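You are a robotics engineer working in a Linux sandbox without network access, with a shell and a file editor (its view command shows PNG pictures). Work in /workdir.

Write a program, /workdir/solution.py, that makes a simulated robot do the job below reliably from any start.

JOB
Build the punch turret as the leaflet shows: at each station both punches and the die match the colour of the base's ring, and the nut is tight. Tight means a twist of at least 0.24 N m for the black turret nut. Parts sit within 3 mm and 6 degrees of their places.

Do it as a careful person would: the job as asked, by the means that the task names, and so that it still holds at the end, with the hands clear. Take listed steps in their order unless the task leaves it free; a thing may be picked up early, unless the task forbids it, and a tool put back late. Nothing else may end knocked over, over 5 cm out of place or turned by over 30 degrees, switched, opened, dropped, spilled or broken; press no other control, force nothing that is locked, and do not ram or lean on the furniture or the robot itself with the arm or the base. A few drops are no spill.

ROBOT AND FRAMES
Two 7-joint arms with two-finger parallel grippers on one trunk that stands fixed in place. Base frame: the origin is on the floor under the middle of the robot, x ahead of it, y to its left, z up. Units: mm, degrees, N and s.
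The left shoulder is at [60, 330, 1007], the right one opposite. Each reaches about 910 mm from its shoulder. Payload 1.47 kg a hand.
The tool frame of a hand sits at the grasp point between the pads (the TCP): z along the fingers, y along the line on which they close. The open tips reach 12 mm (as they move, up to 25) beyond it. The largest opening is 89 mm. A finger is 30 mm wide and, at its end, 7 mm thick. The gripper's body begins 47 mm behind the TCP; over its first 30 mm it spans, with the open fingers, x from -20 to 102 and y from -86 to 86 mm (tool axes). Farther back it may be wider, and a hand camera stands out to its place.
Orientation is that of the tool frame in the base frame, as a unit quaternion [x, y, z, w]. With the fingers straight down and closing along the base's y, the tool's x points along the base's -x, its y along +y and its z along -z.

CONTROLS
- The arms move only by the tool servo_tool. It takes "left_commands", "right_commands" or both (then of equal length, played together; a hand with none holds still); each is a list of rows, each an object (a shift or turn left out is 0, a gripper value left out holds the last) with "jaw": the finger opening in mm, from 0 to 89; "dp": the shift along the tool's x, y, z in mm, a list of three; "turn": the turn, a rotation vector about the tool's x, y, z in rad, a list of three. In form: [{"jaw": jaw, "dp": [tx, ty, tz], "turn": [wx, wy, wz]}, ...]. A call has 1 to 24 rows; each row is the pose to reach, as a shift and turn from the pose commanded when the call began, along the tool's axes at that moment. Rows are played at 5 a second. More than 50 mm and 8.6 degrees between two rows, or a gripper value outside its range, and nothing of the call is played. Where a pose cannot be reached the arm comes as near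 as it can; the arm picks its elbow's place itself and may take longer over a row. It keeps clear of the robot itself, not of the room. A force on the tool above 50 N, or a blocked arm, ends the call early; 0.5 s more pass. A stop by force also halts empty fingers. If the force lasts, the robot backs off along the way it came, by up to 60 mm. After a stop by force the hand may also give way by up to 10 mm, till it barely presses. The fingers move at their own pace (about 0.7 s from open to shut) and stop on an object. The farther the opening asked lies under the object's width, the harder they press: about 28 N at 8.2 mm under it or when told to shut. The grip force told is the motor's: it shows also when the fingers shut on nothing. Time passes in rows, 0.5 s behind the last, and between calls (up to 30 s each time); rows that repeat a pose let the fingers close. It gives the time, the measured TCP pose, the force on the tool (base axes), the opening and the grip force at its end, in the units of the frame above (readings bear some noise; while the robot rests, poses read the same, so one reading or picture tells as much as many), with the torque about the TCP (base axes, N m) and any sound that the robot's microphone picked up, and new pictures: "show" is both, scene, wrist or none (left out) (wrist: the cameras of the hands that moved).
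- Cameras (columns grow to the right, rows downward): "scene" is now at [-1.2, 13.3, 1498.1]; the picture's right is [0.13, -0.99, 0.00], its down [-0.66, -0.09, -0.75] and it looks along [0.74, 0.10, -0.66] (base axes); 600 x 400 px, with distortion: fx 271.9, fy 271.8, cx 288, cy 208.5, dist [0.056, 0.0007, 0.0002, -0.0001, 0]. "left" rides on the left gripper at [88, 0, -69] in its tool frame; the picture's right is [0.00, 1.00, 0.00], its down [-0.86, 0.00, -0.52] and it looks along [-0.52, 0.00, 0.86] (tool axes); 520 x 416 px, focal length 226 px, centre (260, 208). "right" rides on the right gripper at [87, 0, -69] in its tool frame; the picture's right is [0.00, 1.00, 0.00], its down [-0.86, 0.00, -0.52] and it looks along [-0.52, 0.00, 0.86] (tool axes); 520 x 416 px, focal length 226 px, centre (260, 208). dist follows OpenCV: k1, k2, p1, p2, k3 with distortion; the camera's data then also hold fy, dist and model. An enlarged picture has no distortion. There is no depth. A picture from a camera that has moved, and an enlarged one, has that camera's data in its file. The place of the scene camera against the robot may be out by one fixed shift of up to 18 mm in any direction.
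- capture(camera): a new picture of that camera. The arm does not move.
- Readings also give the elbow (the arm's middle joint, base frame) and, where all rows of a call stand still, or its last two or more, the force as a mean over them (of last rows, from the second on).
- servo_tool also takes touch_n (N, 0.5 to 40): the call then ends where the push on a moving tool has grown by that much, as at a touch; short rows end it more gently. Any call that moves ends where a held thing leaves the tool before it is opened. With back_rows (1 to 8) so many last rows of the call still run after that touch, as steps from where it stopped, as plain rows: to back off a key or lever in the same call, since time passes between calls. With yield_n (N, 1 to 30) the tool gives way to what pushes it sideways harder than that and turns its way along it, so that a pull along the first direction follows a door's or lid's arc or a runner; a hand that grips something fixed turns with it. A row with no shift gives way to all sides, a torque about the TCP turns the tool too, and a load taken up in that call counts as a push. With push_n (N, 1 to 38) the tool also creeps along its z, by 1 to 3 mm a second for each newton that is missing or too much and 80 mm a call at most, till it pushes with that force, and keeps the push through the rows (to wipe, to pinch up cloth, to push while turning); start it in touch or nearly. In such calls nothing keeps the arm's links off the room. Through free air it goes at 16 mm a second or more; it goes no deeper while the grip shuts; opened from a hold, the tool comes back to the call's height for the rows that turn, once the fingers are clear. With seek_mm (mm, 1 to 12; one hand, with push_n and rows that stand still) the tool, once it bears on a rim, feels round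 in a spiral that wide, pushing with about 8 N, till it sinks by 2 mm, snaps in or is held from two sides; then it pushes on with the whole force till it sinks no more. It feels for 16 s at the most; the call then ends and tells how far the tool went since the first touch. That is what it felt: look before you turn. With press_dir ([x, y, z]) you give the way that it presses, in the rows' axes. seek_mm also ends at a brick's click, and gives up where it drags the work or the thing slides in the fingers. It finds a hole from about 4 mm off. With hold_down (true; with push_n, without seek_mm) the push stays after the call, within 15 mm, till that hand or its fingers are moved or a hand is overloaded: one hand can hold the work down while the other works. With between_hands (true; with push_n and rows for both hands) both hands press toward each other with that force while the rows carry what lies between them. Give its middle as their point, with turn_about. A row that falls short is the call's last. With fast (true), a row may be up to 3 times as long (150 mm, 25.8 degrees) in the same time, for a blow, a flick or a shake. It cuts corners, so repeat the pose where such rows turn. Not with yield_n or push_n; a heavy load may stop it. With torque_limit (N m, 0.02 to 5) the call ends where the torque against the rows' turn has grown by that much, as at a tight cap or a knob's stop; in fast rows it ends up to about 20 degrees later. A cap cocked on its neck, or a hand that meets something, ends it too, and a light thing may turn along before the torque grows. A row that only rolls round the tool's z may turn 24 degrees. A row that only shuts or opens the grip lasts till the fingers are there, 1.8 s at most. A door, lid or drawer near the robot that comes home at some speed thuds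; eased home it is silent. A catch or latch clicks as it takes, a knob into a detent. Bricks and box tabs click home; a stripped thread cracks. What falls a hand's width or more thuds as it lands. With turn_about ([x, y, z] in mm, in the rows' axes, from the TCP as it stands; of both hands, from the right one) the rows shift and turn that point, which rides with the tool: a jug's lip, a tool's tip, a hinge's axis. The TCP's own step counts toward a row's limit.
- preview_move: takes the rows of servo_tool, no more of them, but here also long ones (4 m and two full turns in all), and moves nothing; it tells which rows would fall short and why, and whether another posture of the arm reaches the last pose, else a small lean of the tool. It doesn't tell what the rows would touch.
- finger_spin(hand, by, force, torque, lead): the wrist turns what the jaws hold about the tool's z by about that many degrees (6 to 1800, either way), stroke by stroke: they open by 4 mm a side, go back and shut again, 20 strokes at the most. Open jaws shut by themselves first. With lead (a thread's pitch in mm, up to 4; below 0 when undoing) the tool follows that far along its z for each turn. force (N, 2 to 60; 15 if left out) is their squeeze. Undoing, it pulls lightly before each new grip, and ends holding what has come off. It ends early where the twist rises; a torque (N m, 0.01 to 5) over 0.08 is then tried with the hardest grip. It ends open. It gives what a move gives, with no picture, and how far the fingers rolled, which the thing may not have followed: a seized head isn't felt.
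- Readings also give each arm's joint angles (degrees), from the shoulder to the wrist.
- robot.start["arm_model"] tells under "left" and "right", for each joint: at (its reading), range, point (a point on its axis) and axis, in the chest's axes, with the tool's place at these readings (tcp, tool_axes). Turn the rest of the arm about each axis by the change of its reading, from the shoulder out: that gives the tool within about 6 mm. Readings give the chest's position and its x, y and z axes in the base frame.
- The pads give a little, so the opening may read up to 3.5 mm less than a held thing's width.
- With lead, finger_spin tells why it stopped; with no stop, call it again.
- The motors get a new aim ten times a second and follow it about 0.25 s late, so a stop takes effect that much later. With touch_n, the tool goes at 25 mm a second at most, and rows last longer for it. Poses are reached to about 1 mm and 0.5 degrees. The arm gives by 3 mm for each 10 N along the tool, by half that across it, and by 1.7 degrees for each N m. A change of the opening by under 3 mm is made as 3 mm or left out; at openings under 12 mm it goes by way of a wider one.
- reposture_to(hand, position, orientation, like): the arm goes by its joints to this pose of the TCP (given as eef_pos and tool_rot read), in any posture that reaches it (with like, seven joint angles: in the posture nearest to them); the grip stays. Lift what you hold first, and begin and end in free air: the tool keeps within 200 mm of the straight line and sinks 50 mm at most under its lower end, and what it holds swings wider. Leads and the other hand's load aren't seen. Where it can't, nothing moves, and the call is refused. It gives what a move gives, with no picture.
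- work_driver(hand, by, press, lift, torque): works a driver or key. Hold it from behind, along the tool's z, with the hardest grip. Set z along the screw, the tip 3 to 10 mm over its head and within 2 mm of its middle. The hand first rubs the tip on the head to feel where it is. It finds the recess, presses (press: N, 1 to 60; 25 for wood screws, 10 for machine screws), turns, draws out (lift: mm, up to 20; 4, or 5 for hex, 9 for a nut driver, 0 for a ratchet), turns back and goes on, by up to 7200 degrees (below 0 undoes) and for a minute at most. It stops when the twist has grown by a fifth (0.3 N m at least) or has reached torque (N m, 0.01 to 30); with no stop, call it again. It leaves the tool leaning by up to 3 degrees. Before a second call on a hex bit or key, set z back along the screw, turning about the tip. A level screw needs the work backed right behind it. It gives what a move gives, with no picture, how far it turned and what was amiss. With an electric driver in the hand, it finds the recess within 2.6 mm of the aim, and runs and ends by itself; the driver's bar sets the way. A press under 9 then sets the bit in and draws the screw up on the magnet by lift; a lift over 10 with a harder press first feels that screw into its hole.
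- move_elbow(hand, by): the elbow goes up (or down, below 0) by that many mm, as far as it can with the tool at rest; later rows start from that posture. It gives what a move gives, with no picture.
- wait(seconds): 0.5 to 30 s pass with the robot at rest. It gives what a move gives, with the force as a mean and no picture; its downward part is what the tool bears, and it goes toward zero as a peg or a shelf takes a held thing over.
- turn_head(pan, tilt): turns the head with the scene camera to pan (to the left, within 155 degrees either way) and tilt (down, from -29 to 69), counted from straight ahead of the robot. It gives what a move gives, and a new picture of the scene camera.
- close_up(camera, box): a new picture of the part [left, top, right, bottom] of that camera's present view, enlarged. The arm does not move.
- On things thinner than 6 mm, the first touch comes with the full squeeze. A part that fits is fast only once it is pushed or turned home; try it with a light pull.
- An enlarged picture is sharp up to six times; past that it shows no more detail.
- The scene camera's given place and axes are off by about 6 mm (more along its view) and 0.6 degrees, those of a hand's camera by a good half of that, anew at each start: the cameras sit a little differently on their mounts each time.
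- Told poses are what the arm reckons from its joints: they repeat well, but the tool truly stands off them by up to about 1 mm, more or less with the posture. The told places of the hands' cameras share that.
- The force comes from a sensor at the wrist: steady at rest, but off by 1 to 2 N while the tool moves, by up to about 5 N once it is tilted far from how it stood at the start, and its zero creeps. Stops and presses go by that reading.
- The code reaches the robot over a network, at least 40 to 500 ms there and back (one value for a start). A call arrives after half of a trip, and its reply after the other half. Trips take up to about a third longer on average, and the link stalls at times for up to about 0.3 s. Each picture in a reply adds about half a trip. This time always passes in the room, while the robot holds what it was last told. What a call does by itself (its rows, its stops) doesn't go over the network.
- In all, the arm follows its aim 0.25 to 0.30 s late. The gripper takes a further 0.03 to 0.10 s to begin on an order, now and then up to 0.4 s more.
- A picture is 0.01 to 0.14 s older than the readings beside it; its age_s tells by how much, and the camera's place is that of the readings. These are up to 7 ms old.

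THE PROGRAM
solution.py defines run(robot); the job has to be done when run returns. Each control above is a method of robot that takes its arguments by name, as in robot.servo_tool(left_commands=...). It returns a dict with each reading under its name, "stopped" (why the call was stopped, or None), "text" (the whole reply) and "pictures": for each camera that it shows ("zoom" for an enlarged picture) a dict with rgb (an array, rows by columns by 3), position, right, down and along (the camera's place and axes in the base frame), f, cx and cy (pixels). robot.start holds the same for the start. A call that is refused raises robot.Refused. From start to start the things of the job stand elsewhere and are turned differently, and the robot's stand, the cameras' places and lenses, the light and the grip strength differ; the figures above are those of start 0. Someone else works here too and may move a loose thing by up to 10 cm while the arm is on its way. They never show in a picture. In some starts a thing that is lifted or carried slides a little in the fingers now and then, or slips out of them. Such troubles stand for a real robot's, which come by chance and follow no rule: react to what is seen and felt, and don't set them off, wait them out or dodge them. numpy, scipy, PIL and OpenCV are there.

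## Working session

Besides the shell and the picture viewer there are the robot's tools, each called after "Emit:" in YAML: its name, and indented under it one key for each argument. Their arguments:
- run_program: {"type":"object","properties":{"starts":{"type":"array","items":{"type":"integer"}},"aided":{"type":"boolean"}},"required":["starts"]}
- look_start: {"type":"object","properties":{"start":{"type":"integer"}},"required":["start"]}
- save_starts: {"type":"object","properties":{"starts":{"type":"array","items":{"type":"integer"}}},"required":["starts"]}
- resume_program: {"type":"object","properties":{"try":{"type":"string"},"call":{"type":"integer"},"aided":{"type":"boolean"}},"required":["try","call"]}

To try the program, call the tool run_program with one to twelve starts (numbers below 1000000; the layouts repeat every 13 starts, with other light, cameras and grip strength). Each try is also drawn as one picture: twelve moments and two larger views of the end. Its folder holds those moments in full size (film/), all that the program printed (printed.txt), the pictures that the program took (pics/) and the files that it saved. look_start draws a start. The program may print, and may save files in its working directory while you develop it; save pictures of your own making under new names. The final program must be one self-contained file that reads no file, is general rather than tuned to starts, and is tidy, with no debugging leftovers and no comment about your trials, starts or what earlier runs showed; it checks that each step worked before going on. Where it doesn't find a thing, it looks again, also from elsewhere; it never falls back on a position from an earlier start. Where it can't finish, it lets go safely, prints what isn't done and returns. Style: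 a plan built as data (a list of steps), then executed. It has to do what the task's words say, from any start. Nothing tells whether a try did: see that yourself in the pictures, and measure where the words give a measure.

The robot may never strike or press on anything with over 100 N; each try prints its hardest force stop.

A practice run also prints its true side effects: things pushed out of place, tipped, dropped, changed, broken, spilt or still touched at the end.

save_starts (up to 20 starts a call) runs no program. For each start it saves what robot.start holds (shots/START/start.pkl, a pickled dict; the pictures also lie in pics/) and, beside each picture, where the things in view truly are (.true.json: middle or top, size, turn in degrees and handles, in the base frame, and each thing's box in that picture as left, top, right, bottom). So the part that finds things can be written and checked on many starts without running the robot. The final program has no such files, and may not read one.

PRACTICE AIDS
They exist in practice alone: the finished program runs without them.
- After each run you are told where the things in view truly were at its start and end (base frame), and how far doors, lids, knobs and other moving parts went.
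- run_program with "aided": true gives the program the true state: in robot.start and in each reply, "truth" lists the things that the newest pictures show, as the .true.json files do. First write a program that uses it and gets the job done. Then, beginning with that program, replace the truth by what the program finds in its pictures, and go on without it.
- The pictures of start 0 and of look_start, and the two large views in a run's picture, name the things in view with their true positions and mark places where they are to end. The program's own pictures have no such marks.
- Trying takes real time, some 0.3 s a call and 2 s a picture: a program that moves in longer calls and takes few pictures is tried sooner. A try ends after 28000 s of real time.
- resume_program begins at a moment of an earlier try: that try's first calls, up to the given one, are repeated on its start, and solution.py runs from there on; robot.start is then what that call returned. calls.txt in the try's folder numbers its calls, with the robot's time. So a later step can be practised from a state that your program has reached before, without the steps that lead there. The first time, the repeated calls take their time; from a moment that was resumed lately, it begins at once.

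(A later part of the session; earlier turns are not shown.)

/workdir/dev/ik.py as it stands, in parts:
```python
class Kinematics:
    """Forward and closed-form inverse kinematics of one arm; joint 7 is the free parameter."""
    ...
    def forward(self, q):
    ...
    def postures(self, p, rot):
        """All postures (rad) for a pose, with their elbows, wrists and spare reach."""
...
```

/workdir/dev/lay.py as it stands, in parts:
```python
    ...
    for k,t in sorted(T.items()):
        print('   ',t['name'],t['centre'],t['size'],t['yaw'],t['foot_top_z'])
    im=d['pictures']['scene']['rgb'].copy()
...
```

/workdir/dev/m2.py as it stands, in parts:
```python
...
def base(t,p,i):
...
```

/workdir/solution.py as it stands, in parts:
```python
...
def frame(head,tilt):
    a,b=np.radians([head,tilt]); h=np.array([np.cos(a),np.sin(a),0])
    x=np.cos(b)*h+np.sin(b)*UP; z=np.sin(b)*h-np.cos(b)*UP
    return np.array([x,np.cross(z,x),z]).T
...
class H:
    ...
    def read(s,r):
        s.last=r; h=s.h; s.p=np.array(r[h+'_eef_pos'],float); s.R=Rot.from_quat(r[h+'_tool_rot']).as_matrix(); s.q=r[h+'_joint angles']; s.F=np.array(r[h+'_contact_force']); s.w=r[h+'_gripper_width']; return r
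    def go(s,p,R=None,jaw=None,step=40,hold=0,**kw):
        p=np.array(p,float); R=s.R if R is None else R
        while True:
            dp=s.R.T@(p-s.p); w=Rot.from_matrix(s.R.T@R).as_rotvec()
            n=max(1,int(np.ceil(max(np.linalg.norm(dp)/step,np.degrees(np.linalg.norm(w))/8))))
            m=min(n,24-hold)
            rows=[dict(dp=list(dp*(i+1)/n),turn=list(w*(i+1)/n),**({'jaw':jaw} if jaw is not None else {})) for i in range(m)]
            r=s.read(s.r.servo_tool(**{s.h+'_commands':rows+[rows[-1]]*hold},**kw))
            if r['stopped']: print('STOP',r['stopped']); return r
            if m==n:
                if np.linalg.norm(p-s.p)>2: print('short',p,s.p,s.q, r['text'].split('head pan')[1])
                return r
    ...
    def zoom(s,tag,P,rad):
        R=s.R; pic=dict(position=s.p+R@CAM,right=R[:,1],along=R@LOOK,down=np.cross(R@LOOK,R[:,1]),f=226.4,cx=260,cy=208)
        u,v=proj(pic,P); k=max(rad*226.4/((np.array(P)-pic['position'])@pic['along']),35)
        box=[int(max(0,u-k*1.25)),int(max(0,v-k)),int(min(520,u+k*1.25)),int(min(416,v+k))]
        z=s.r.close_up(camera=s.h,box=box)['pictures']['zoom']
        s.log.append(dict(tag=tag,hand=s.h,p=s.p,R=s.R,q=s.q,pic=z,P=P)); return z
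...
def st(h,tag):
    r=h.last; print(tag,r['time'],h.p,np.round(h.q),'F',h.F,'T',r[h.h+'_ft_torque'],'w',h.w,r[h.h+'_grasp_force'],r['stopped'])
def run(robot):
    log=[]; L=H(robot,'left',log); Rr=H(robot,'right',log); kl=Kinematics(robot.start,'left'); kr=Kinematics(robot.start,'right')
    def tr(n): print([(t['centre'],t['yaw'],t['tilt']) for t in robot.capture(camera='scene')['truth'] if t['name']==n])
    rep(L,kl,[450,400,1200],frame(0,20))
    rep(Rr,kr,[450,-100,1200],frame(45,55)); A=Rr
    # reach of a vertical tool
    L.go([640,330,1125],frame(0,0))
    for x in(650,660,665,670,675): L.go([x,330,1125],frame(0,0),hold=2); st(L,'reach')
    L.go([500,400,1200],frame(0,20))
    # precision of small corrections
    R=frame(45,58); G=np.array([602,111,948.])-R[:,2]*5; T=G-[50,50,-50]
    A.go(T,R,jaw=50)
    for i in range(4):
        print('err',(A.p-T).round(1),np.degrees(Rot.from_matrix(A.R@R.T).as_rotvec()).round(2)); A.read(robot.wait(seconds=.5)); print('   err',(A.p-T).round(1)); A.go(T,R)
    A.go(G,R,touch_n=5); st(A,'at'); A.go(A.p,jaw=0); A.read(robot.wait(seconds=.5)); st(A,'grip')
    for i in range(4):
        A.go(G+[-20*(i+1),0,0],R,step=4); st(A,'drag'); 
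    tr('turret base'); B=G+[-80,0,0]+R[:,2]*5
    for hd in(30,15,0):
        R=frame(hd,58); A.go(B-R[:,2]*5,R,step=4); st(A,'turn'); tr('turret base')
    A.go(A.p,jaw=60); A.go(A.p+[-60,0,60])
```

```bash
mkdir -p /workdir/src && cd /workdir/src && cp ../dev/ik.py 20_kin.py && cat > 00_head.py <<'E'
"""Builds the punch turret in the leaflet's order with a two-armed robot.

Units are mm, degrees and N.  A hand's attitude is given by its heading (the compass direction in which
the fingers point) and its tilt from straight down, with the hand camera on top.
"""
from collections import namedtuple
from functools import lru_cache
from itertools import product

import cv2
import numpy as np
from scipy.optimize import least_squares
from scipy.spatial.transform import Rotation as Rot

UP = np.array([0.0, 0.0, 1.0])


class Setback(Exception):
    """A step went wrong in a way that a fresh look and another attempt may mend."""


def unit(v):
    return v / np.maximum(np.linalg.norm(v, axis=-1, keepdims=True), 1e-9)


def compass(angle):
    return np.array([np.cos(np.radians(angle)), np.sin(np.radians(angle)), 0.0])


def bearing(v):
    return np.degrees(np.arctan2(v[1], v[0]))


def wrap(angle, period=360.0):
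    return (angle + period / 2) % period - period / 2


def turn(vector):
    """Rotation matrix of a rotation vector in degrees."""
    return Rot.from_rotvec(np.radians(vector)).as_matrix()


def turn_of(rot):
    return np.degrees(Rot.from_matrix(rot).as_rotvec())


def attitude(heading, tilt):
    ahead, c, s = compass(heading), np.cos(np.radians(tilt)), np.sin(np.radians(tilt))
    x, z = c * ahead + s * UP, s * ahead - c * UP
    return np.array([x, np.cross(z, x), z]).T


class Pose:
    """A rigid placement: position p and rotation matrix rot."""

    def __init__(self, p, rot=np.eye(3)):
        self.p, self.rot = np.array(p, float), rot

    def __call__(self, points):
        return np.asarray(points, float) @ self.rot.T + self.p

    def __mul__(self, other):
        return Pose(self(other.p), self.rot @ other.rot)

    def inverse(self):
        return Pose(-self.rot.T @ self.p, self.rot.T)

    def shifted(self, step):
        return Pose(self.p + step, self.rot)

    @property
    def axis(self):
        return self.rot[:, 2]

    @property
    def yaw(self):
        return bearing(self.rot[:, 0])

    @property
    def lean(self):
        return np.degrees(np.arccos(np.clip(self.rot[2, 2], -1, 1)))
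E
cat > 25_shape.py <<'E'
PAD_MIDDLE = np.array([0.0, 0.0, 4.5])


def hand_blocks(jaw):
    """The gripper as tapered blocks in the tool frame: (middle, half size) at either end."""
    gap = jaw / 2
    tip = np.sqrt(55 ** 2 - (gap - 8) ** 2) - 30
    finger = [((0, gap + 3.5, tip - 2), (15, 3.5, 0), (0, gap + 3.5, tip - 40), (15, 3.5, 0)),
              ((0, gap + 3.5, tip), (12, 3.5, 0), (0, gap + 3.5, tip - 2), (14, 3.5, 0)),
              ((0, gap + 11, tip - 10), (9, 4, 0), (0, gap + 11, tip - 42), (9, 4, 0)),
              ((0, gap + 12, tip - 42), (15, 8, 0), (0, 22, -60), (15, 8, 0)),
              ((0, gap + 15, tip - 48), (8, 0, 9), (0, min(gap + 53, 86), tip - 72 - gap / 4), (8, 0, 9))]
    body = [((0, 0, -47), (21, 48, 0), (0, 0, -160), (38, 48, 0)),
            ((0, 0, -160), (40, 48, 0), (0, 0, -200), (42, 48, 0)),
            ((-46, 0, -85), (11, 18, 0), (-46, 0, -122), (11, 18, 0)),
            ((86, 0, -72), (15, 14, 0), (97, 0, -94), (15, 14, 0)),
            ((80, 0, -97), (0, 5, 6), (35, 0, -125), (0, 5, 6))]
    finger = np.array(finger, float)
    mirror = np.array([[1, -1, 1], [1, 1, 1]] * 2)
    return np.concatenate([finger, finger * mirror, np.array(body, float)])


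@lru_cache(maxsize=None)
def hand_points(jaw):
    """Points on the gripper's surface, for clearance checks."""
    points = []
    for start, start_half, end, end_half in hand_blocks(jaw):
        pitch = 5 if start[2] > -45 else 9
        for t in np.linspace(0, 1, int(np.linalg.norm(end - start) / pitch) + 2):
            half = start_half + (end_half - start_half) * t
            ticks = [np.linspace(-1, 1, int(2 * h / pitch) + 2) if h else [0.0] for h in half]
            grid = np.stack(np.meshgrid(*ticks), -1).reshape(-1, 3)
            if 0 < t < 1:
                grid = grid[abs(grid).max(1) == 1]
            points.append(start + (end - start) * t + grid * half)
    return np.vstack(points)


def gaps(points, columns):
    """Distance of each point from the nearest upright column (x, y, radius, top)."""
    out = np.hypot(points[:, None, 0] - columns[:, 0], points[:, None, 1] - columns[:, 1]) - columns[:, 2]
    over = points[:, None, 2] - columns[:, 3]
    return np.where((out > 0) & (over > 0), np.hypot(out, over), np.maximum(out, over)).min(1)


def link_gaps(tool, elbows, wrists, columns):
    """Clearance of forearm and wrist, for each of several postures."""
    knuckle = tool([0, 0, -235])
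    balls = [wrists + (elbows - wrists) * t for t in (0, 0.15, 0.3, 0.5, 0.75, 1)] + [(wrists + knuckle) / 2]
    return gaps(np.vstack(balls), columns).reshape(len(balls), -1).min(0) - 60
E
cat > 30_arm.py <<'E'
class Arm:
    """One arm with its hand camera: readings, straight moves and moves by the joints."""

    def __init__(self, robot, side):
        self.robot, self.side = robot, side
        self.kin = Kinematics(robot.start, side)
        self.mount = Pose([0, 0, 0])
        self.load = None
        self.grasp = None
        self.note(robot.start)
        self.aim = self.pose

    def note(self, reply):
        def read(name):
            return np.array(reply[f'{self.side}_{name}'], float)
        self.pose = Pose(read('eef_pos'), Rot.from_quat(read('tool_rot')).as_matrix())
        self.joints = np.radians(read('joint angles'))
        self.force, self.torque = read('contact_force'), read('ft_torque')
        self.width, self.squeeze = float(read('gripper_width')), float(read('grasp_force'))
        self.stopped = reply['stopped']
        self.text = reply['text']

    def rest(self, seconds=0.5):
        self.note(self.robot.wait(seconds=seconds))

    def move(self, goal, jaw=None, step=30.0, **options):
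        """Straight move of the commanded pose; tells whether it ran to its end."""
        while True:
            change = self.aim.inverse() * goal
            spin = turn_of(change.rot)
            count = max(1, int(np.ceil(max(np.linalg.norm(change.p) / step, np.linalg.norm(spin) / 6))))
            shares = np.arange(1, min(count, 24) + 1) / count
            rows = [{'dp': list(change.p * s), 'turn': list(np.radians(spin) * s)} for s in shares]
            if jaw is not None:
                rows[0]['jaw'] = float(jaw)
            self.note(self.robot.servo_tool(**{self.side + '_commands': rows}, **options))
            self.aim = self.aim * Pose(change.p * shares[-1], turn(spin * shares[-1]))
            if self.stopped:
                self.aim = self.pose
                return False
            if count <= 24:
                return True

    def set_jaw(self, jaw):
        self.move(self.aim, jaw=jaw)

    def settle(self, goal, point=PAD_MIDDLE, within=0.4, tries=5):
        """Corrects the command until a point of the tool stands where the goal has it."""
        for attempt in range(tries):
            miss, twist = goal(point) - self.pose(point), turn_of(goal.rot @ self.pose.rot.T)
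            if np.linalg.norm(miss * [1, 1, 0.5]) < within and np.linalg.norm(twist) < 0.6:
                return
            gain = 1.0 if np.linalg.norm(miss) > 2 else 0.6
            rot = turn(twist * gain * (np.linalg.norm(twist) > 0.4)) @ self.aim.rot
            self.move(Pose(self.aim(point) + gain * miss - rot @ point, rot))

    def posture(self, tool, columns, near=None):
        """The best posture for a pose and its cost: elbow high, joints and reach to spare."""
        q, elbow, wrist, spare = self.kin.postures(tool.p, tool.rot)
        if not len(q):
            return None, np.inf
        to_limit = np.minimum(q - self.kin.low, self.kin.high - q).min(1)
        room = link_gaps(tool, elbow, wrist, columns)
        cost = (np.clip(1260 - elbow[:, 2], 0, None) / 60 + 0.5 * abs(q[:, 2]) + 0.3 * abs(q[:, 4])
                + 8 * np.clip(0.35 - to_limit, 0, 1) + np.clip(35 - spare, 0, None) / 8
                + 4 * np.clip(0.25 - abs(q[:, 5]), 0, 1) + np.clip(45 - room, 0, None) / 8)
        if near is not None:
            cost = cost + 1.5 * np.linalg.norm(q - near, axis=1)
        cost[(room < 8) | (elbow[:, 2] < self.kin.shoulder[2] + 70)] = np.inf
        best = np.argmin(cost)
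        return (q[best], cost[best]) if np.isfinite(cost[best]) else (None, np.inf)

    def body(self):
        """Points of the gripper and of what it carries."""
        points = hand_points(int(self.width) + 1)[::3]
        return np.vstack([points, self.grasp(self.load.hull())]) if self.load else points

    def swing_gap(self, q0, q1, columns):
        """Least clearance on the way from one posture to another."""
        body, least, path = self.body(), np.inf, []
        for t in np.linspace(0, 1, int(abs(q1 - q0).max() / 0.06) + 3):
            p, rot, joints, _ = self.kin.forward(q0 + (q1 - q0) * t)
            tool = Pose(p, rot)
            path.append(p)
            least = min(least, gaps(tool(body), columns).min(),
                        link_gaps(tool, joints[3:4], joints[5:6], columns)[0] + 10)
        path = np.array(path)
        straight = path[0] + (path[-1] - path[0]) * np.linspace(0, 1, len(path))[:, None]
        strays = np.linalg.norm(path - straight, axis=1).max() > 170
        sinks = path[:, 2].min() < min(path[0, 2], path[-1, 2]) - 40
        return -np.inf if strays or sinks else least

    def home(self):
        side = np.sign(self.kin.shoulder[1])
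        return Pose(self.kin.shoulder + [360, 150 * side, 190], attitude(15 * side, 25))

    def waypoints(self, tool, q, columns):
        """Postures above and behind a pose, to get round things."""
        back = unit((self.kin.shoulder - tool.p) * [1, 1, 0])
        found = [[]]
        for rise, retreat in ((50, 20), (110, 50), (170, 100)):
            via, _ = self.posture(tool.shifted(rise * UP + retreat * back), columns, near=q)
            if via is not None:
                found.append([via])
        return found

    def travel(self, goal, columns, near=None):
        """Goes by the joints to a pose in free air, on a way that clears all known things."""
        q, _ = self.posture(goal, columns, near=near)
        if q is None:
            raise Setback(f'the {self.side} arm cannot reach {goal.p.round()}')
        need = min(25, min(self.swing_gap(k, k, columns) for k in (self.joints, q)) - 3)
        ahead = Pose(self.kin.shoulder * [1, 0.6, 1] + [400, 0, 230], attitude(0, 30))
        middles = [[], [self.posture(ahead, columns)[0]]]
        ways = [[self.joints] + a + m + b + [q] for a, m, b in
                product(self.waypoints(self.pose, self.joints, columns), middles, self.waypoints(goal, q, columns))]
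        ways.sort(key=lambda way: sum(np.linalg.norm(b - a) + 1 for a, b in zip(way, way[1:])))
        for way in ways:
            if all(self.swing_gap(a, b, columns) >= need for a, b in zip(way, way[1:])):
                for via in way[1:]:
                    self.swing(via)
                return
        raise Setback(f'no clear way for the {self.side} arm to {goal.p.round()}')

    def swing(self, q):
        p, rot, _, _ = self.kin.forward(q)
        try:
            self.note(self.robot.reposture_to(hand=self.side, position=list(p), like=list(np.degrees(q)),
                                              orientation=list(Rot.from_matrix(rot).as_quat())))
        except self.robot.Refused as refusal:
            raise Setback(f'the {self.side} arm refused a move: {refusal}')
        self.aim = self.pose if self.stopped else Pose(p, rot)
        if self.stopped:
            raise Setback(f'the {self.side} arm was stopped: {self.stopped}')

    def look(self, point=None, radius=None):
        """A picture of the hand camera, enlarged round a point if one is given."""
        if point is None:
            return View(self.robot.capture(camera=self.side)['pictures'][self.side], self.pose, self.mount)
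        seen = (self.pose * self.lens * self.mount).inverse()(point)
        f, middle, size = self.optics
        half = np.clip(f * radius / seen[2], 35, size[1] / 2) * np.array([size[0] / size[1], 1])
        centre = np.clip(middle + f * seen[:2] / seen[2], half, size - half)
        box = [int(round(v)) for v in (*(centre - half), *(centre + half))]
        return View(self.robot.close_up(camera=self.side, box=box)['pictures']['zoom'], self.pose, self.mount)
E
python3 - <<'E'
s=open('30_arm.py').read()
s=s.replace("""        self.aim = self.pose

    def note""","""        self.aim = self.pose
        picture = robot.start['pictures'][side]
        self.lens = self.pose.inverse() * View(picture).camera
        self.optics = picture['f'], np.array([picture['cx'], picture['cy']]), np.array(picture['rgb'].shape[1::-1])

    def note""",1)
open('30_arm.py','w').write(s)
E
cat > 15_view.py <<'E'
class View:
    """A picture with its camera's pose; mount is the calibrated correction to the told pose."""

    def __init__(self, picture, tool=None, mount=Pose([0, 0, 0])):
        axes = np.array([picture['right'], picture['down'], picture['along']]).T
        self.told = Pose(picture['position'], Rot.from_matrix(axes).as_matrix())
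        self.camera = self.told * mount
        self.f, self.middle = picture['f'], np.array([picture['cx'], picture['cy']]) - 0.5
        self.rgb, self.tool = picture['rgb'], tool

    def project(self, points):
        seen = (np.asarray(points) - self.camera.p) @ self.camera.rot
        return self.middle + self.f * seen[..., :2] / np.maximum(seen[..., 2:], 1)
E
cat > 10_parts.py <<'E'
STATION_RADIUS = 47.0

# Each kind as a stack of cylinders (radius, bottom, top), measured from its foot.
SOLIDS = {
    'base': [(76, 0, 28), (18, 28, 78), (12.8, 78, 201), (5, 201, 216)],
    'lower punch': [(12.5, 0, 7), (9.5, 7, 72), (5.5, 72, 90)],
    'die table': [(68, 0, 26), (18, 26, 49)],
    'die': [(14.5, 0, 22)],
    'spacer': [(18, 0, 42)],
    'guide': [(68, 0, 22), (18, 22, 36)],
    'nut': [(18, 0, 14)],
    'upper punch': [(5.5, 0, 16), (9.5, 16, 85), (12.5, 85, 95)],
}

# width: between the fingers; low: height of the pads' lowest corner over the part's foot;
# ahead: how far the part's axis may lie ahead of the pads' middle, by tilt;
# lift: to clear its holder; entry and seat: height of its foot over the base's, before and after fitting;
# drop: how far above the seat the fingers let go.
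Handling = namedtuple('Handling', 'width low ahead lift entry seat drop')
HANDLING = {
    'lower punch': Handling(19, 38, {60: 10}, 45, 28, 8, 0),
    'die table': Handling(36, 27.5, {45: 4}, 70, 216, 78, 0),
    'die': Handling(29, 9, {60: 10}, 45, 104, 90, 6.5),
    'spacer': Handling(36, 16, {45: 3}, 55, 216, 127, 0),
    'guide': Handling(36, 23.5, {45: 4}, 60, 216, 169, 0),
    'nut': Handling(36, 1.5, {45: 4}, 60, 216, 205, 0),
    'upper punch': Handling(25, 81, {60: 10, 50: 3}, 65, 191, 106, 5.5),
}


class Part:
    """A thing of the kit and where it is believed to be."""

    def __init__(self, kind, colour, pose):
        self.kind, self.colour, self.pose = kind, colour, pose
        self.fitted = False

    def __str__(self):
        return f'{self.colour} {self.kind}' if self.colour else self.kind

    @property
    def height(self):
        return SOLIDS[self.kind][-1][2]

    def hull(self):
        """Points on its outline, in its own frame."""
        ring = np.array([compass(a) for a in range(0, 360, 20)])
        return np.vstack([ring * r + z * UP for r, bottom, top in SOLIDS[self.kind] for z in (bottom, top)])

    def columns(self):
        """Upright columns (x, y, radius, top) that contain it."""
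        if self.pose.lean < 10:
            return [(*self.pose.p[:2], r, self.pose.p[2] + top) for r, _, top in SOLIDS[self.kind]]
        return [(*p[:2], r, p[2] + r) for r, bottom, top in SOLIDS[self.kind]
                for p in self.pose(np.linspace(bottom, top, 6)[:, None] * UP)]
E
cat > ../dev/aided_job.py <<'E'
NAMES={'turret base':'base','silver die table':'die table','blue punch guide':'guide','brass turret spacer':'spacer'}
def truth(robot):
    out=[]
    for t in robot.capture(camera='scene')['truth']:
        n=t['name']; k,c=(NAMES[n],None) if n in NAMES else ('nut',None) if 'nut' in n else (n.split(' ',1)[1],n.split()[0])
        out.append((k,c,Pose([*t['centre'][:2],t['foot_top_z'][0]],turn(UP*(t['yaw']+90))),t))
    return out
def pad_low(tilt):
    return 16*np.cos(np.radians(tilt))+11*np.sin(np.radians(tilt))+4
def grip_pose(kind,foot,heading,tilt):
    how=HANDLING[kind]; rot=attitude(heading,tilt)
    return Pose(foot+UP*(how.low+pad_low(tilt))-compass(heading)*how.ahead[tilt]-rot@PAD_MIDDLE,rot)
class Job:
    def __init__(s,robot):
        s.robot=robot; s.arms={h:Arm(robot,h) for h in('left','right')}; s.log=[]; s.parts=[]; s.bench=890; s.fixed=[]
    def columns(s,skip=()):
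        return np.array([(1400,0,1000,s.bench)]+s.fixed+[c for p in s.parts if p not in skip for c in p.columns()])
    def shot(s,tag,arm,point,rad,part=None,**kw):
        v=arm.look(point,rad); s.log.append(dict(tag=tag,side=arm.side,pic=dict(rgb=v.rgb),told=(v.told.p,v.told.rot),f=v.f,middle=v.middle,tool=(arm.pose.p,arm.pose.rot),width=arm.width,
            parts=[(p.kind,p.colour,p.pose.p,p.pose.rot,p.fitted) for p in s.parts],idx=s.parts.index(part) if part else None,grasp=(arm.grasp.p,arm.grasp.rot) if arm.load else None,load=s.parts.index(arm.load) if arm.load else None))
    def st(s,a,tag): print('  ',tag,a.pose.p.round(1),np.degrees(a.joints).round().astype(int),'F',a.force,'T',a.torque,'w',a.width,(a.stopped or '')[:60],[l for l in a.text.split('\n') if 'sound' in l or 'heard' in l or 'reach' in l])
    def choose(s,arm,kind,foot,tilt,lift,jaw,cols,headings,near=None):
        out=[]
        for h in headings:
            tool=grip_pose(kind,foot,h,tilt)
            q,c=arm.posture(tool,cols,near)
            if q is None: continue
            q2,c2=arm.posture(tool.shifted(UP*lift),cols,near)
            if q2 is None: continue
            g=gaps(tool(hand_points(jaw)),cols[1:]).min()
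            out.append((max(c,c2)+.7*max(0,12-g)+.1*max(0,25-g)+2*max(0,4-g),h,g,q))
        return min(out,key=lambda o:o[0]) if out else (np.inf,)
    def refresh(s,part):
        T=[t for t in truth(s.robot) if t[0]==part.kind and t[1]==part.colour]
        if T:
            t=min(T,key=lambda t:np.linalg.norm(t[2].p-part.pose.p)); part.pose=t[2]; return t[3]
    def square(s):
        a=s.arms['left']; b=s.base; d=wrap(b.pose.yaw,90); R=attitude(d-90,60); cols=s.columns()
        def at(p,h): R=attitude(h,60); return Pose(p+UP*106-compass(h)*5-R@PAD_MIDDLE,R)
        g=at(b.pose.p,d-90); a.set_jaw(45); a.travel(g.shifted(-compass(d-90)*60+UP*20),cols); s.shot('base',a,b.pose([0,0,28]),85,b)
        a.move(g,touch_n=8); a.settle(g); a.set_jaw(0); s.st(a,'post')
        f0=a.force[2]
        for i in range(6):
            miss=11-(f0-a.force[2])
            if abs(miss)<1.5: break
            a.move(a.aim.shifted(UP*miss*.25)); s.st(a,'pull')
        to=b.pose.p-[np.clip(b.pose.p[0]-560,0,45),0,0]; g2=at(to,-93)
        a.move(g2*g.inverse()*a.aim,step=4); s.st(a,'slid'); a.move(Pose([*a.aim.p[:2],g.p[2]],a.aim.rot)); s.st(a,'eased'); a.set_jaw(45)
        a.move(a.aim.shifted(-compass(-93)*60+UP*20)); print(s.refresh(b),to)
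    def fit(s,kind,side,k=None):
        a=s.arms[side]; o=s.arms['left' if side=='right' else 'right']; how=HANDLING[kind]; b=s.base
        if np.linalg.norm(o.pose.p-o.home().p)>10: o.travel(o.home(),s.columns())
        s.refresh(b); yaw=wrap(b.pose.yaw,90)
        spot=b.pose.p+(compass(yaw+45+90*k)*47 if k is not None else 0); colour=s.colours[k] if k is not None else None
        C=[p for p in s.parts if p.kind==kind and p.colour==colour and not p.fitted]; part=min(C,key=lambda p:p.pose.p[1]); s.refresh(part)
        cols=s.columns(skip=[part]); jaw=int(how.width+8); seat=spot+UP*(how.seat+how.drop); rise=how.entry-how.seat+5; opts=[]
        for tilt in how.ahead:
            c2=cols if k is not None else np.array([c for c in cols if not(c[2]<19 and np.hypot(*(c[:2]-spot[:2]))<3)])
            if kind=='die': c2=np.array([c for c in cols if c[2]!=68 or c[3]<960])
            if kind=='upper punch': c2=np.array([c for c in cols if c[2]!=68])
            if kind in('die table','guide'):
                for h in range(-90,91,5):
                    P=s.choose(a,kind,part.pose.p,tilt,how.lift,jaw+8,cols,[h]); Q=s.choose(a,kind,seat,tilt,rise,jaw,c2,[h+wrap(yaw-part.pose.yaw,90)+j*90 for j in(-1,0,1)]); opts.append((P[0]+Q[0],tilt,P,Q))
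            else:
                Q=s.choose(a,kind,seat,tilt,rise,jaw,c2,range(-150,151,5)); P=s.choose(a,kind,part.pose.p,tilt,how.lift,jaw+8,cols,range(-120,121,10),near=None); opts.append((P[0]+Q[0],tilt,P,Q))
        c,tilt,P,Q=min(opts,key=lambda o:o[0]); print(part,side,k,'tilt',tilt,'pick',np.round(P[:3],1),np.degrees(P[3]).round(),'place',np.round(Q[:3],1),np.degrees(Q[3]).round())
        g=grip_pose(kind,part.pose.p,P[1],tilt); a.set_jaw(jaw+8) if abs(a.width-jaw-8)>3 else 0
        a.travel(g.shifted(UP*55-compass(P[1])*35),s.columns(),near=P[3]); mid=part.pose(UP*part.height*.7); rad=85 if kind in('die table','guide') else 45
        s.shot('pick',a,mid,rad,part); s.refresh(part); g=grip_pose(kind,part.pose.p,P[1],tilt)
        a.move(g.shifted(UP*28)); a.move(g,touch_n=6); a.settle(g,within=.8); s.st(a,'at'); s.shot('at',a,mid,rad-15,part); a.set_jaw(0); s.st(a,'grip')
        a.load=part; a.grasp=a.pose.inverse()*part.pose
        a.move(a.aim.shifted(UP*how.lift),step=12); s.st(a,'lifted'); s.shot('held',a,(a.pose*a.grasp)(UP*part.height*.7),rad-15,part)
        rot=turn(UP*(Q[1]-P[1]))@part.pose.rot
        def tool(z): return Pose(spot+UP*z,rot)*a.grasp.inverse()
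        out=compass(yaw+45+90*k) if k is not None else -compass(Q[1])
        a.travel(tool(how.entry+30).shifted(out*45),s.columns(skip=[part]),near=Q[3]); s.st(a,'staged')
        s.shot('target',a,spot+UP*how.entry,35,part); s.shot('wide',a,b.pose.p+UP*min(how.entry,191),85,part); s.shot('held',a,(a.pose*a.grasp)(UP*part.height*.7),rad-15,part)
        a.move(tool(how.entry+12)); a.move(tool(how.entry+3)); a.settle(tool(how.entry+3),a.grasp.p); s.st(a,'hover'); s.shot('hover',a,(a.pose*a.grasp)(UP*part.height*.7),rad-15,part)
        end=how.seat+how.drop-(3 if not how.drop else 0)
        for i in range(4):
            z=(a.pose*a.grasp).p[2]-s.bench
            ok=a.move(a.aim.shifted(UP*(end-z)),touch_n=6,step=4); s.st(a,f'down {(a.pose*a.grasp).p[2]-s.bench:.1f} of {end}')
            if ok or (a.pose*a.grasp).p[2]-s.bench<end+4.5: break
        part.pose=a.pose*a.grasp; part.fitted=True; a.set_jaw(jaw); a.load=None; s.st(a,'open')
        a.move(a.aim.shifted(UP*12-compass(Q[1])*12)); a.move(a.aim.shifted(UP*25-compass(Q[1])*40)); t=s.refresh(part); print('   truth',t and (t['centre'],t['foot_top_z'],t['tilt'],t['yaw']),spot.round(1))
        if not t: part.pose=Pose(spot+UP*how.seat,rot)
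        s.shot('done',a,part.pose(UP*part.height*.7),rad,part)
def run(robot):
    np.set_printoptions(suppress=True,linewidth=200); j=Job(robot)
    try:
        j.fixed=[(650,0,300,1110)]
        for a in j.arms.values(): a.travel(a.home(),j.columns())
        j.parts=[Part(k,c,p) for k,c,p,t in truth(robot)]; j.base=j.parts[0]; sp=[p for p in j.parts if p.kind=='spacer'][0]
        if not any(p.kind=='nut' for p in j.parts): j.parts.append(Part('nut',None,Pose(sp.pose([0,80,0]))))
        j.fixed=[(*p.pose.p[:2],30,940) for p in j.parts if p.kind=='upper punch']
        v=View(robot.close_up(camera='scene',box=[200,130,400,263])['pictures']['zoom']); j.colours=[]
        r=j.arms['right']; b=j.base.pose; r.travel(Pose(b.p+[-110,-40,270],attitude(20,35)),j.columns()); v=r.look(b([0,0,28]),90)
        for k in range(4):
            U=v.project([b.p+compass(wrap(b.yaw,90)+45+90*k)*47+compass(t)*r_+UP*28 for t in range(0,360,10) for r_ in(14,17,20)]).astype(int); c=v.rgb[U[:,1],U[:,0]].astype(int); d=c[:,0]-c[:,1]; j.colours.append('red' if (d>35).sum()>(d<-25).sum() else 'green')
        print(j.colours); r.travel(r.home(),j.columns())
        j.square()
        for kind in HANDLING:
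            if kind in('lower punch','die','upper punch'):
                for k in((3,1,2,0) if kind!='upper punch' else (0,3,1,2)): j.fit(kind,'left' if k==0 and kind!='upper punch' else 'right',k)
            else: j.fit(kind,'left')
            if kind=='nut':
                a=j.arms['left']; j.refresh(j.base); top=j.base.pose.p+UP*(207+24.5); g=Pose(top,attitude(bearing(top-a.kin.shoulder),0)); a.set_jaw(60)
                a.travel(g.shifted(UP*15-compass(bearing(top-a.kin.shoulder))*55),j.columns()); j.shot('nut',a,j.base.pose(UP*222),30); a.move(g); a.settle(g); j.st(a,'nut'); j.shot('nut',a,j.base.pose(UP*222),30)
                for i in range(4):
                    r=robot.finger_spin(hand='left',by=720,force=20,torque=.35); a.note(r); print(r['text'].split('head pan')[1], r['text'][:200]); j.st(a,'spin'); j.shot('nut',a,j.base.pose(UP*222),30)
                a.aim=a.pose; a.set_jaw(60); a.move(a.aim.shifted(UP*15-compass(bearing(top-a.kin.shoulder))*55))
        for a in j.arms.values(): a.travel(a.home(),j.columns())
    finally:
        import pickle; pickle.dump(j.log,open('log.pkl','wb'))
E
cd ..; cat src/00_head.py src/10_parts.py src/15_view.py src/20_kin.py src/25_shape.py src/30_arm.py dev/aided_job.py > solution.py; python3 -c "import solution"
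```

```text
(no output)
```

Emit:
run_program:
  starts: [0]
  aided: true

```text
start 0: the program crashed; ended at 40 s after 30 calls; force stops 0; side effects: none; picture: runs/007_start0/film.png
truly, at the start (base frame, mm): turret base middle [602.0, 111.0, 998.0], turned -90.0 degrees; silver die table middle [546.0, 345.0, 924.0], turned -96.0 degrees; blue punch guide middle [715.0, 328.0, 918.0], turned -96.0 degrees; brass turret spacer middle [845.0, 275.0, 921.0], turned -96.0 degrees; green lower punch middle [596.0, -91.0, 943.0], turned -98.0 degrees; green die middle [522.0, -80.0, 909.0], turned -98.0 degrees; green upper punch middle [680.0, -103.0, 945.0], turned -98.0 degrees; red lower punch middle [578.0, -213.0, 943.0], turned -98.0 degrees; red die middle [504.0, -202.0, 909.0], turned -98.0 degrees; red upper punch middle [662.0, -225.0, 945.0], turned -98.0 degrees; green lower punch middle [587.0, -152.0, 943.0], turned -98.0 degrees; green die middle [513.0, -141.0, 909.0], turned -98.0 degrees; green upper punch middle [671.0, -164.0, 945.0], turned -98.0 degrees; red lower punch middle [569.0, -275.0, 943.0], turned -98.0 degrees; red die middle [495.0, -264.0, 909.0], turned -98.0 degrees; red upper punch middle [654.0, -287.0, 945.0], turned -98.0 degrees
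truly, at the end (base frame, mm): turret base middle [563.0, 110.0, 998.0], turned -93.0 degrees; silver die table middle [546.0, 345.0, 924.0], turned -96.0 degrees; blue punch guide middle [715.0, 328.0, 918.0], turned -96.0 degrees; brass turret spacer middle [845.0, 275.0, 921.0], turned -96.0 degrees; green lower punch middle [596.0, -91.0, 943.0], turned -98.0 degrees; green die middle [522.0, -80.0, 909.0], turned -98.0 degrees; green upper punch middle [680.0, -103.0, 945.0], turned -98.0 degrees; red lower punch middle [578.0, -213.0, 943.0], turned -98.0 degrees; red die middle [504.0, -202.0, 909.0], turned -98.0 degrees; red upper punch middle [662.0, -225.0, 945.0], turned -98.0 degrees; green lower punch middle [587.0, -152.0, 943.0], turned -98.0 degrees; green die middle [513.0, -141.0, 909.0], turned -98.0 degrees; green upper punch middle [671.0, -164.0, 945.0], turned -98.0 degrees; red lower punch middle [569.0, -275.0, 943.0], turned -98.0 degrees; red die middle [495.0, -264.0, 909.0], turned -98.0 degrees; red upper punch middle [654.0, -287.0, 945.0], turned -98.0 degrees
['red', 'green', 'red', 'green']
   post [601.8 120.3 997.8] [  -6   19    9  104   62   71 -117] F [-1.1 -0.8  0.3] T [0.16 0.   0.19] w 19.9  []
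   pull [601.7 120.2 997.8] [  -6   19    9  104   62   71 -117] F [-0.2 -0.4 -6.9] T [ 0.09 -0.08  0.05] w 19.9  []
   pull [601.8 120.2 997.9] [  -6   19    9  104   62   71 -117] F [ -0.2   0.4 -12.6] T [ 0.18 -0.08  0.06] w 19.9  []
   pull [601.7 120.1 997.9] [  -6   19    9  104   62   71 -117] F [  0.4   1.  -14. ] T [ 0.24 -0.1   0.12] w 19.9  []
   pull [601.7 120.1 997.9] [  -6   19    9  104   62   71 -117] F [ -0.9   1.9 -11.9] T [ 0.29 -0.04 -0.03] w 19.9  []
   slid [562.7 119.6 998.7] [  -7   13   10  111   62   73 -120] F [  5.7  -0.4 -12.3] T [ 0.33 -0.09  0.06] w 19.9  []
   eased [562.9 119.5 998.5] [  -7   13   10  111   62   73 -120] F [ 4.9 -0.7 -3.4] T [0.34 0.08 0.21] w 19.9  []
{'name': 'turret base', 'centre': [563.0, 110.0, 998.0], 'size': [152.0, 152.0, 216.0], 'yaw': -93.0, 'tilt': 0, 'foot_top_z': [890.0, 1106.0]} [560. 111. 890.]
green lower punch right 3 tilt 60 pick [ 1.  0. 19.] [ 33.  11.   6. 140.  58. -41. -30.] place [  3.2 115.   13.4] [  23.   46.   -8.   68.   65.   87. -115.]
Traceback (most recent call last):
  File "solution.py", line 518, in run
    for k in((3,1,2,0) if kind!='upper punch' else (0,3,1,2)): j.fit(kind,'left' if k==0 and kind!='upper punch' else 'right',k)
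                                                               ~~~~~^^^^^^^^^^^^^^^^^^^^^^^^^^^^^^^^^^^^^^^^^^^^^^^^^^^^^^^^^^^^
  File "solution.py", line 482, in fit
    a.travel(g.shifted(UP*55-compass(P[1])*35),s.columns(),near=P[3]); mid=part.pose(UP*part.height*.7); rad=85 if kind in('die table','guide') else 45
    ~~~~~~~~^^^^^^^^^^^^^^^^^^^^^^^^^^^^^^^^^^^^^^^^^^^^^^^^^^^^^^^^^
  File "solution.py", line 392, in travel
    raise Setback(f'no clear way for the {self.side} arm to {goal.p.round()}')
<run_path>.Setback: no clear way for the right arm to [ 538. -152. 1015.]
```

```bash
cd /workdir && ls -la . src dev runs && cat src/00_head.py src/10_parts.py src/15_view.py
```

```text
.:
total 60
drwxr-xr-x  8 agent agent  4096 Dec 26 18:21 .
drwxr-xr-x 22 root  root   4096 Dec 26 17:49 ..
drwxr-xr-x  2 agent agent  4096 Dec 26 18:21 dev
drwxr-xr-x  2 agent agent  4096 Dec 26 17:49 pics
drwxr-xr-x  8 agent agent  4096 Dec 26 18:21 runs
drwxr-xr-x 15 agent agent  4096 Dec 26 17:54 shots
-rw-r--r--  1 agent agent 28646 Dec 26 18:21 solution.py
drwxr-xr-x  2 agent agent  4096 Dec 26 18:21 src
drwxr-xr-x  3 agent agent  4096 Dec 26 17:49 start0

dev:
total 6612
drwxr-xr-x 2 agent agent    4096 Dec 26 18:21 .
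drwxr-xr-x 8 agent agent    4096 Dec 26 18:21 ..
-rw-r--r-- 1 agent agent  577242 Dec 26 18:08 a.png
-rw-r--r-- 1 agent agent    9369 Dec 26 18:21 aided_job.py
-rw-r--r-- 1 agent agent  685312 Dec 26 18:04 b.png
-rw-r--r-- 1 agent agent 1296200 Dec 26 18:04 c.png
-rw-r--r-- 1 agent agent    1470 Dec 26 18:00 grid.py
-rw-r--r-- 1 agent agent    3639 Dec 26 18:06 ik.py
-rw-r--r-- 1 agent agent    1289 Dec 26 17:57 kin.py
-rw-r--r-- 1 agent agent     821 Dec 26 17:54 lay.py
-rw-r--r-- 1 agent agent     956 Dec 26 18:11 lf.py
-rw-r--r-- 1 agent agent    1508 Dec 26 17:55 lib0.py
-rw-r--r-- 1 agent agent    2245 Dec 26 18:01 lib1.py
-rw-r--r-- 1 agent agent     671 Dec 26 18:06 lib2.py
-rw-r--r-- 1 agent agent 2084501 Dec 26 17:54 m0.png
-rw-r--r-- 1 agent agent 2016853 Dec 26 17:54 m1.png
-rw-r--r-- 1 agent agent    1288 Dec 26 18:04 m1.py
-rw-r--r-- 1 agent agent    3708 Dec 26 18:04 m2.py
-rw-r--r-- 1 agent agent    3483 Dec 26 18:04 meas.py
-rw-r--r-- 1 agent agent     606 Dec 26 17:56 mont.py
-rw-r--r-- 1 agent agent     872 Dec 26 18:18 o0
-rw-r--r-- 1 agent agent     892 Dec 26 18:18 o1
-rw-r--r-- 1 agent agent    2991 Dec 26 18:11 plan0.py
-rw-r--r-- 1 agent agent    2276 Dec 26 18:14 plan1.py
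-rw-r--r-- 1 agent agent    2165 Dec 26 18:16 plan2.py
-rw-r--r-- 1 agent agent    2159 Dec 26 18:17 plan3.py
-rw-r--r-- 1 agent agent     533 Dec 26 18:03 showlog.py
-rw-r--r-- 1 agent agent     590 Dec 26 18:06 t_ik.py

runs:
total 32
drwxr-xr-x 8 agent agent 4096 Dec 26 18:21 .
drwxr-xr-x 8 agent agent 4096 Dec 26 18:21 ..
drwxr-xr-x 4 agent agent 4096 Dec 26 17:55 002_start0
drwxr-xr-x 4 agent agent 4096 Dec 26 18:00 003_start0
drwxr-xr-x 4 agent agent 4096 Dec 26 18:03 004_start0
drwxr-xr-x 4 agent agent 4096 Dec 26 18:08 005_start0
drwxr-xr-x 4 agent agent 4096 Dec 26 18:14 006_start0
drwxr-xr-x 4 agent agent 4096 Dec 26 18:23 007_start0

src:
total 36
drwxr-xr-x 2 agent agent 4096 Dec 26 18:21 .
drwxr-xr-x 8 agent agent 4096 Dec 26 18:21 ..
-rw-r--r-- 1 agent agent 2154 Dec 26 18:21 00_head.py
-rw-r--r-- 1 agent agent 2350 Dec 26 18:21 10_parts.py
-rw-r--r-- 1 agent agent  706 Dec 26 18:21 15_view.py
-rw-r--r-- 1 agent agent 3639 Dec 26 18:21 20_kin.py
-rw-r--r-- 1 agent agent 2604 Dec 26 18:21 25_shape.py
-rw-r--r-- 1 agent agent 7824 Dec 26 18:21 30_arm.py
"""Builds the punch turret in the leaflet's order with a two-armed robot.

Units are mm, degrees and N.  A hand's attitude is given by its heading (the compass direction in which
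the fingers point) and its tilt from straight down, with the hand camera on top.
"""
from collections import namedtuple
from functools import lru_cache
from itertools import product

import cv2
import numpy as np
from scipy.optimize import least_squares
from scipy.spatial.transform import Rotation as Rot

UP = np.array([0.0, 0.0, 1.0])


class Setback(Exception):
    """A step went wrong in a way that a fresh look and another attempt may mend."""


def unit(v):
    return v / np.maximum(np.linalg.norm(v, axis=-1, keepdims=True), 1e-9)


def compass(angle):
    return np.array([np.cos(np.radians(angle)), np.sin(np.radians(angle)), 0.0])


def bearing(v):
    return np.degrees(np.arctan2(v[1], v[0]))


def wrap(angle, period=360.0):
    return (angle + period / 2) % period - period / 2


def turn(vector):
    """Rotation matrix of a rotation vector in degrees."""
    return Rot.from_rotvec(np.radians(vector)).as_matrix()


def turn_of(rot):
    return np.degrees(Rot.from_matrix(rot).as_rotvec())


def attitude(heading, tilt):
    ahead, c, s = compass(heading), np.cos(np.radians(tilt)), np.sin(np.radians(tilt))
    x, z = c * ahead + s * UP, s * ahead - c * UP
    return np.array([x, np.cross(z, x), z]).T


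class Pose:
    """A rigid placement: position p and rotation matrix rot."""

    def __init__(self, p, rot=np.eye(3)):
        self.p, self.rot = np.array(p, float), rot

    def __call__(self, points):
        return np.asarray(points, float) @ self.rot.T + self.p

    def __mul__(self, other):
        return Pose(self(other.p), self.rot @ other.rot)

    def inverse(self):
        return Pose(-self.rot.T @ self.p, self.rot.T)

    def shifted(self, step):
        return Pose(self.p + step, self.rot)

    @property
    def axis(self):
        return self.rot[:, 2]

    @property
    def yaw(self):
        return bearing(self.rot[:, 0])

    @property
    def lean(self):
        return np.degrees(np.arccos(np.clip(self.rot[2, 2], -1, 1)))
STATION_RADIUS = 47.0

# Each kind as a stack of cylinders (radius, bottom, top), measured from its foot.
SOLIDS = {
    'base': [(76, 0, 28), (18, 28, 78), (12.8, 78, 201), (5, 201, 216)],
    'lower punch': [(12.5, 0, 7), (9.5, 7, 72), (5.5, 72, 90)],
    'die table': [(68, 0, 26), (18, 26, 49)],
    'die': [(14.5, 0, 22)],
    'spacer': [(18, 0, 42)],
    'guide': [(68, 0, 22), (18, 22, 36)],
    'nut': [(18, 0, 14)],
    'upper punch': [(5.5, 0, 16), (9.5, 16, 85), (12.5, 85, 95)],
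}

# width: between the fingers; low: height of the pads' lowest corner over the part's foot;
# ahead: how far the part's axis may lie ahead of the pads' middle, by tilt;
# lift: to clear its holder; entry and seat: height of its foot over the base's, before and after fitting;
# drop: how far above the seat the fingers let go.
Handling = namedtuple('Handling', 'width low ahead lift entry seat drop')
HANDLING = {
    'lower punch': Handling(19, 38, {60: 10}, 45, 28, 8, 0),
    'die table': Handling(36, 27.5, {45: 4}, 70, 216, 78, 0),
    'die': Handling(29, 9, {60: 10}, 45, 104, 90, 6.5),
    'spacer': Handling(36, 16, {45: 3}, 55, 216, 127, 0),
    'guide': Handling(36, 23.5, {45: 4}, 60, 216, 169, 0),
    'nut': Handling(36, 1.5, {45: 4}, 60, 216, 205, 0),
    'upper punch': Handling(25, 81, {60: 10, 50: 3}, 65, 191, 106, 5.5),
}


class Part:
    """A thing of the kit and where it is believed to be."""

    def __init__(self, kind, colour, pose):
        self.kind, self.colour, self.pose = kind, colour, pose
        self.fitted = False

    def __str__(self):
        return f'{self.colour} {self.kind}' if self.colour else self.kind

    @property
    def height(self):
        return SOLIDS[self.kind][-1][2]

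    def hull(self):
        """Points on its outline, in its own frame."""
        ring = np.array([compass(a) for a in range(0, 360, 20)])
        return np.vstack([ring * r + z * UP for r, bottom, top in SOLIDS[self.kind] for z in (bottom, top)])

    def columns(self):
        """Upright columns (x, y, radius, top) that contain it."""
        if self.pose.lean < 10:
            return [(*self.pose.p[:2], r, self.pose.p[2] + top) for r, _, top in SOLIDS[self.kind]]
        return [(*p[:2], r, p[2] + r) for r, bottom, top in SOLIDS[self.kind]
                for p in self.pose(np.linspace(bottom, top, 6)[:, None] * UP)]
class View:
    """A picture with its camera's pose; mount is the calibrated correction to the told pose."""

    def __init__(self, picture, tool=None, mount=Pose([0, 0, 0])):
        axes = np.array([picture['right'], picture['down'], picture['along']]).T
        self.told = Pose(picture['position'], Rot.from_matrix(axes).as_matrix())
        self.camera = self.told * mount
        self.f, self.middle = picture['f'], np.array([picture['cx'], picture['cy']]) - 0.5
        self.rgb, self.tool = picture['rgb'], tool

    def project(self, points):
        seen = (np.asarray(points) - self.camera.p) @ self.camera.rot
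        return self.middle + self.f * seen[..., :2] / np.maximum(seen[..., 2:], 1)
```

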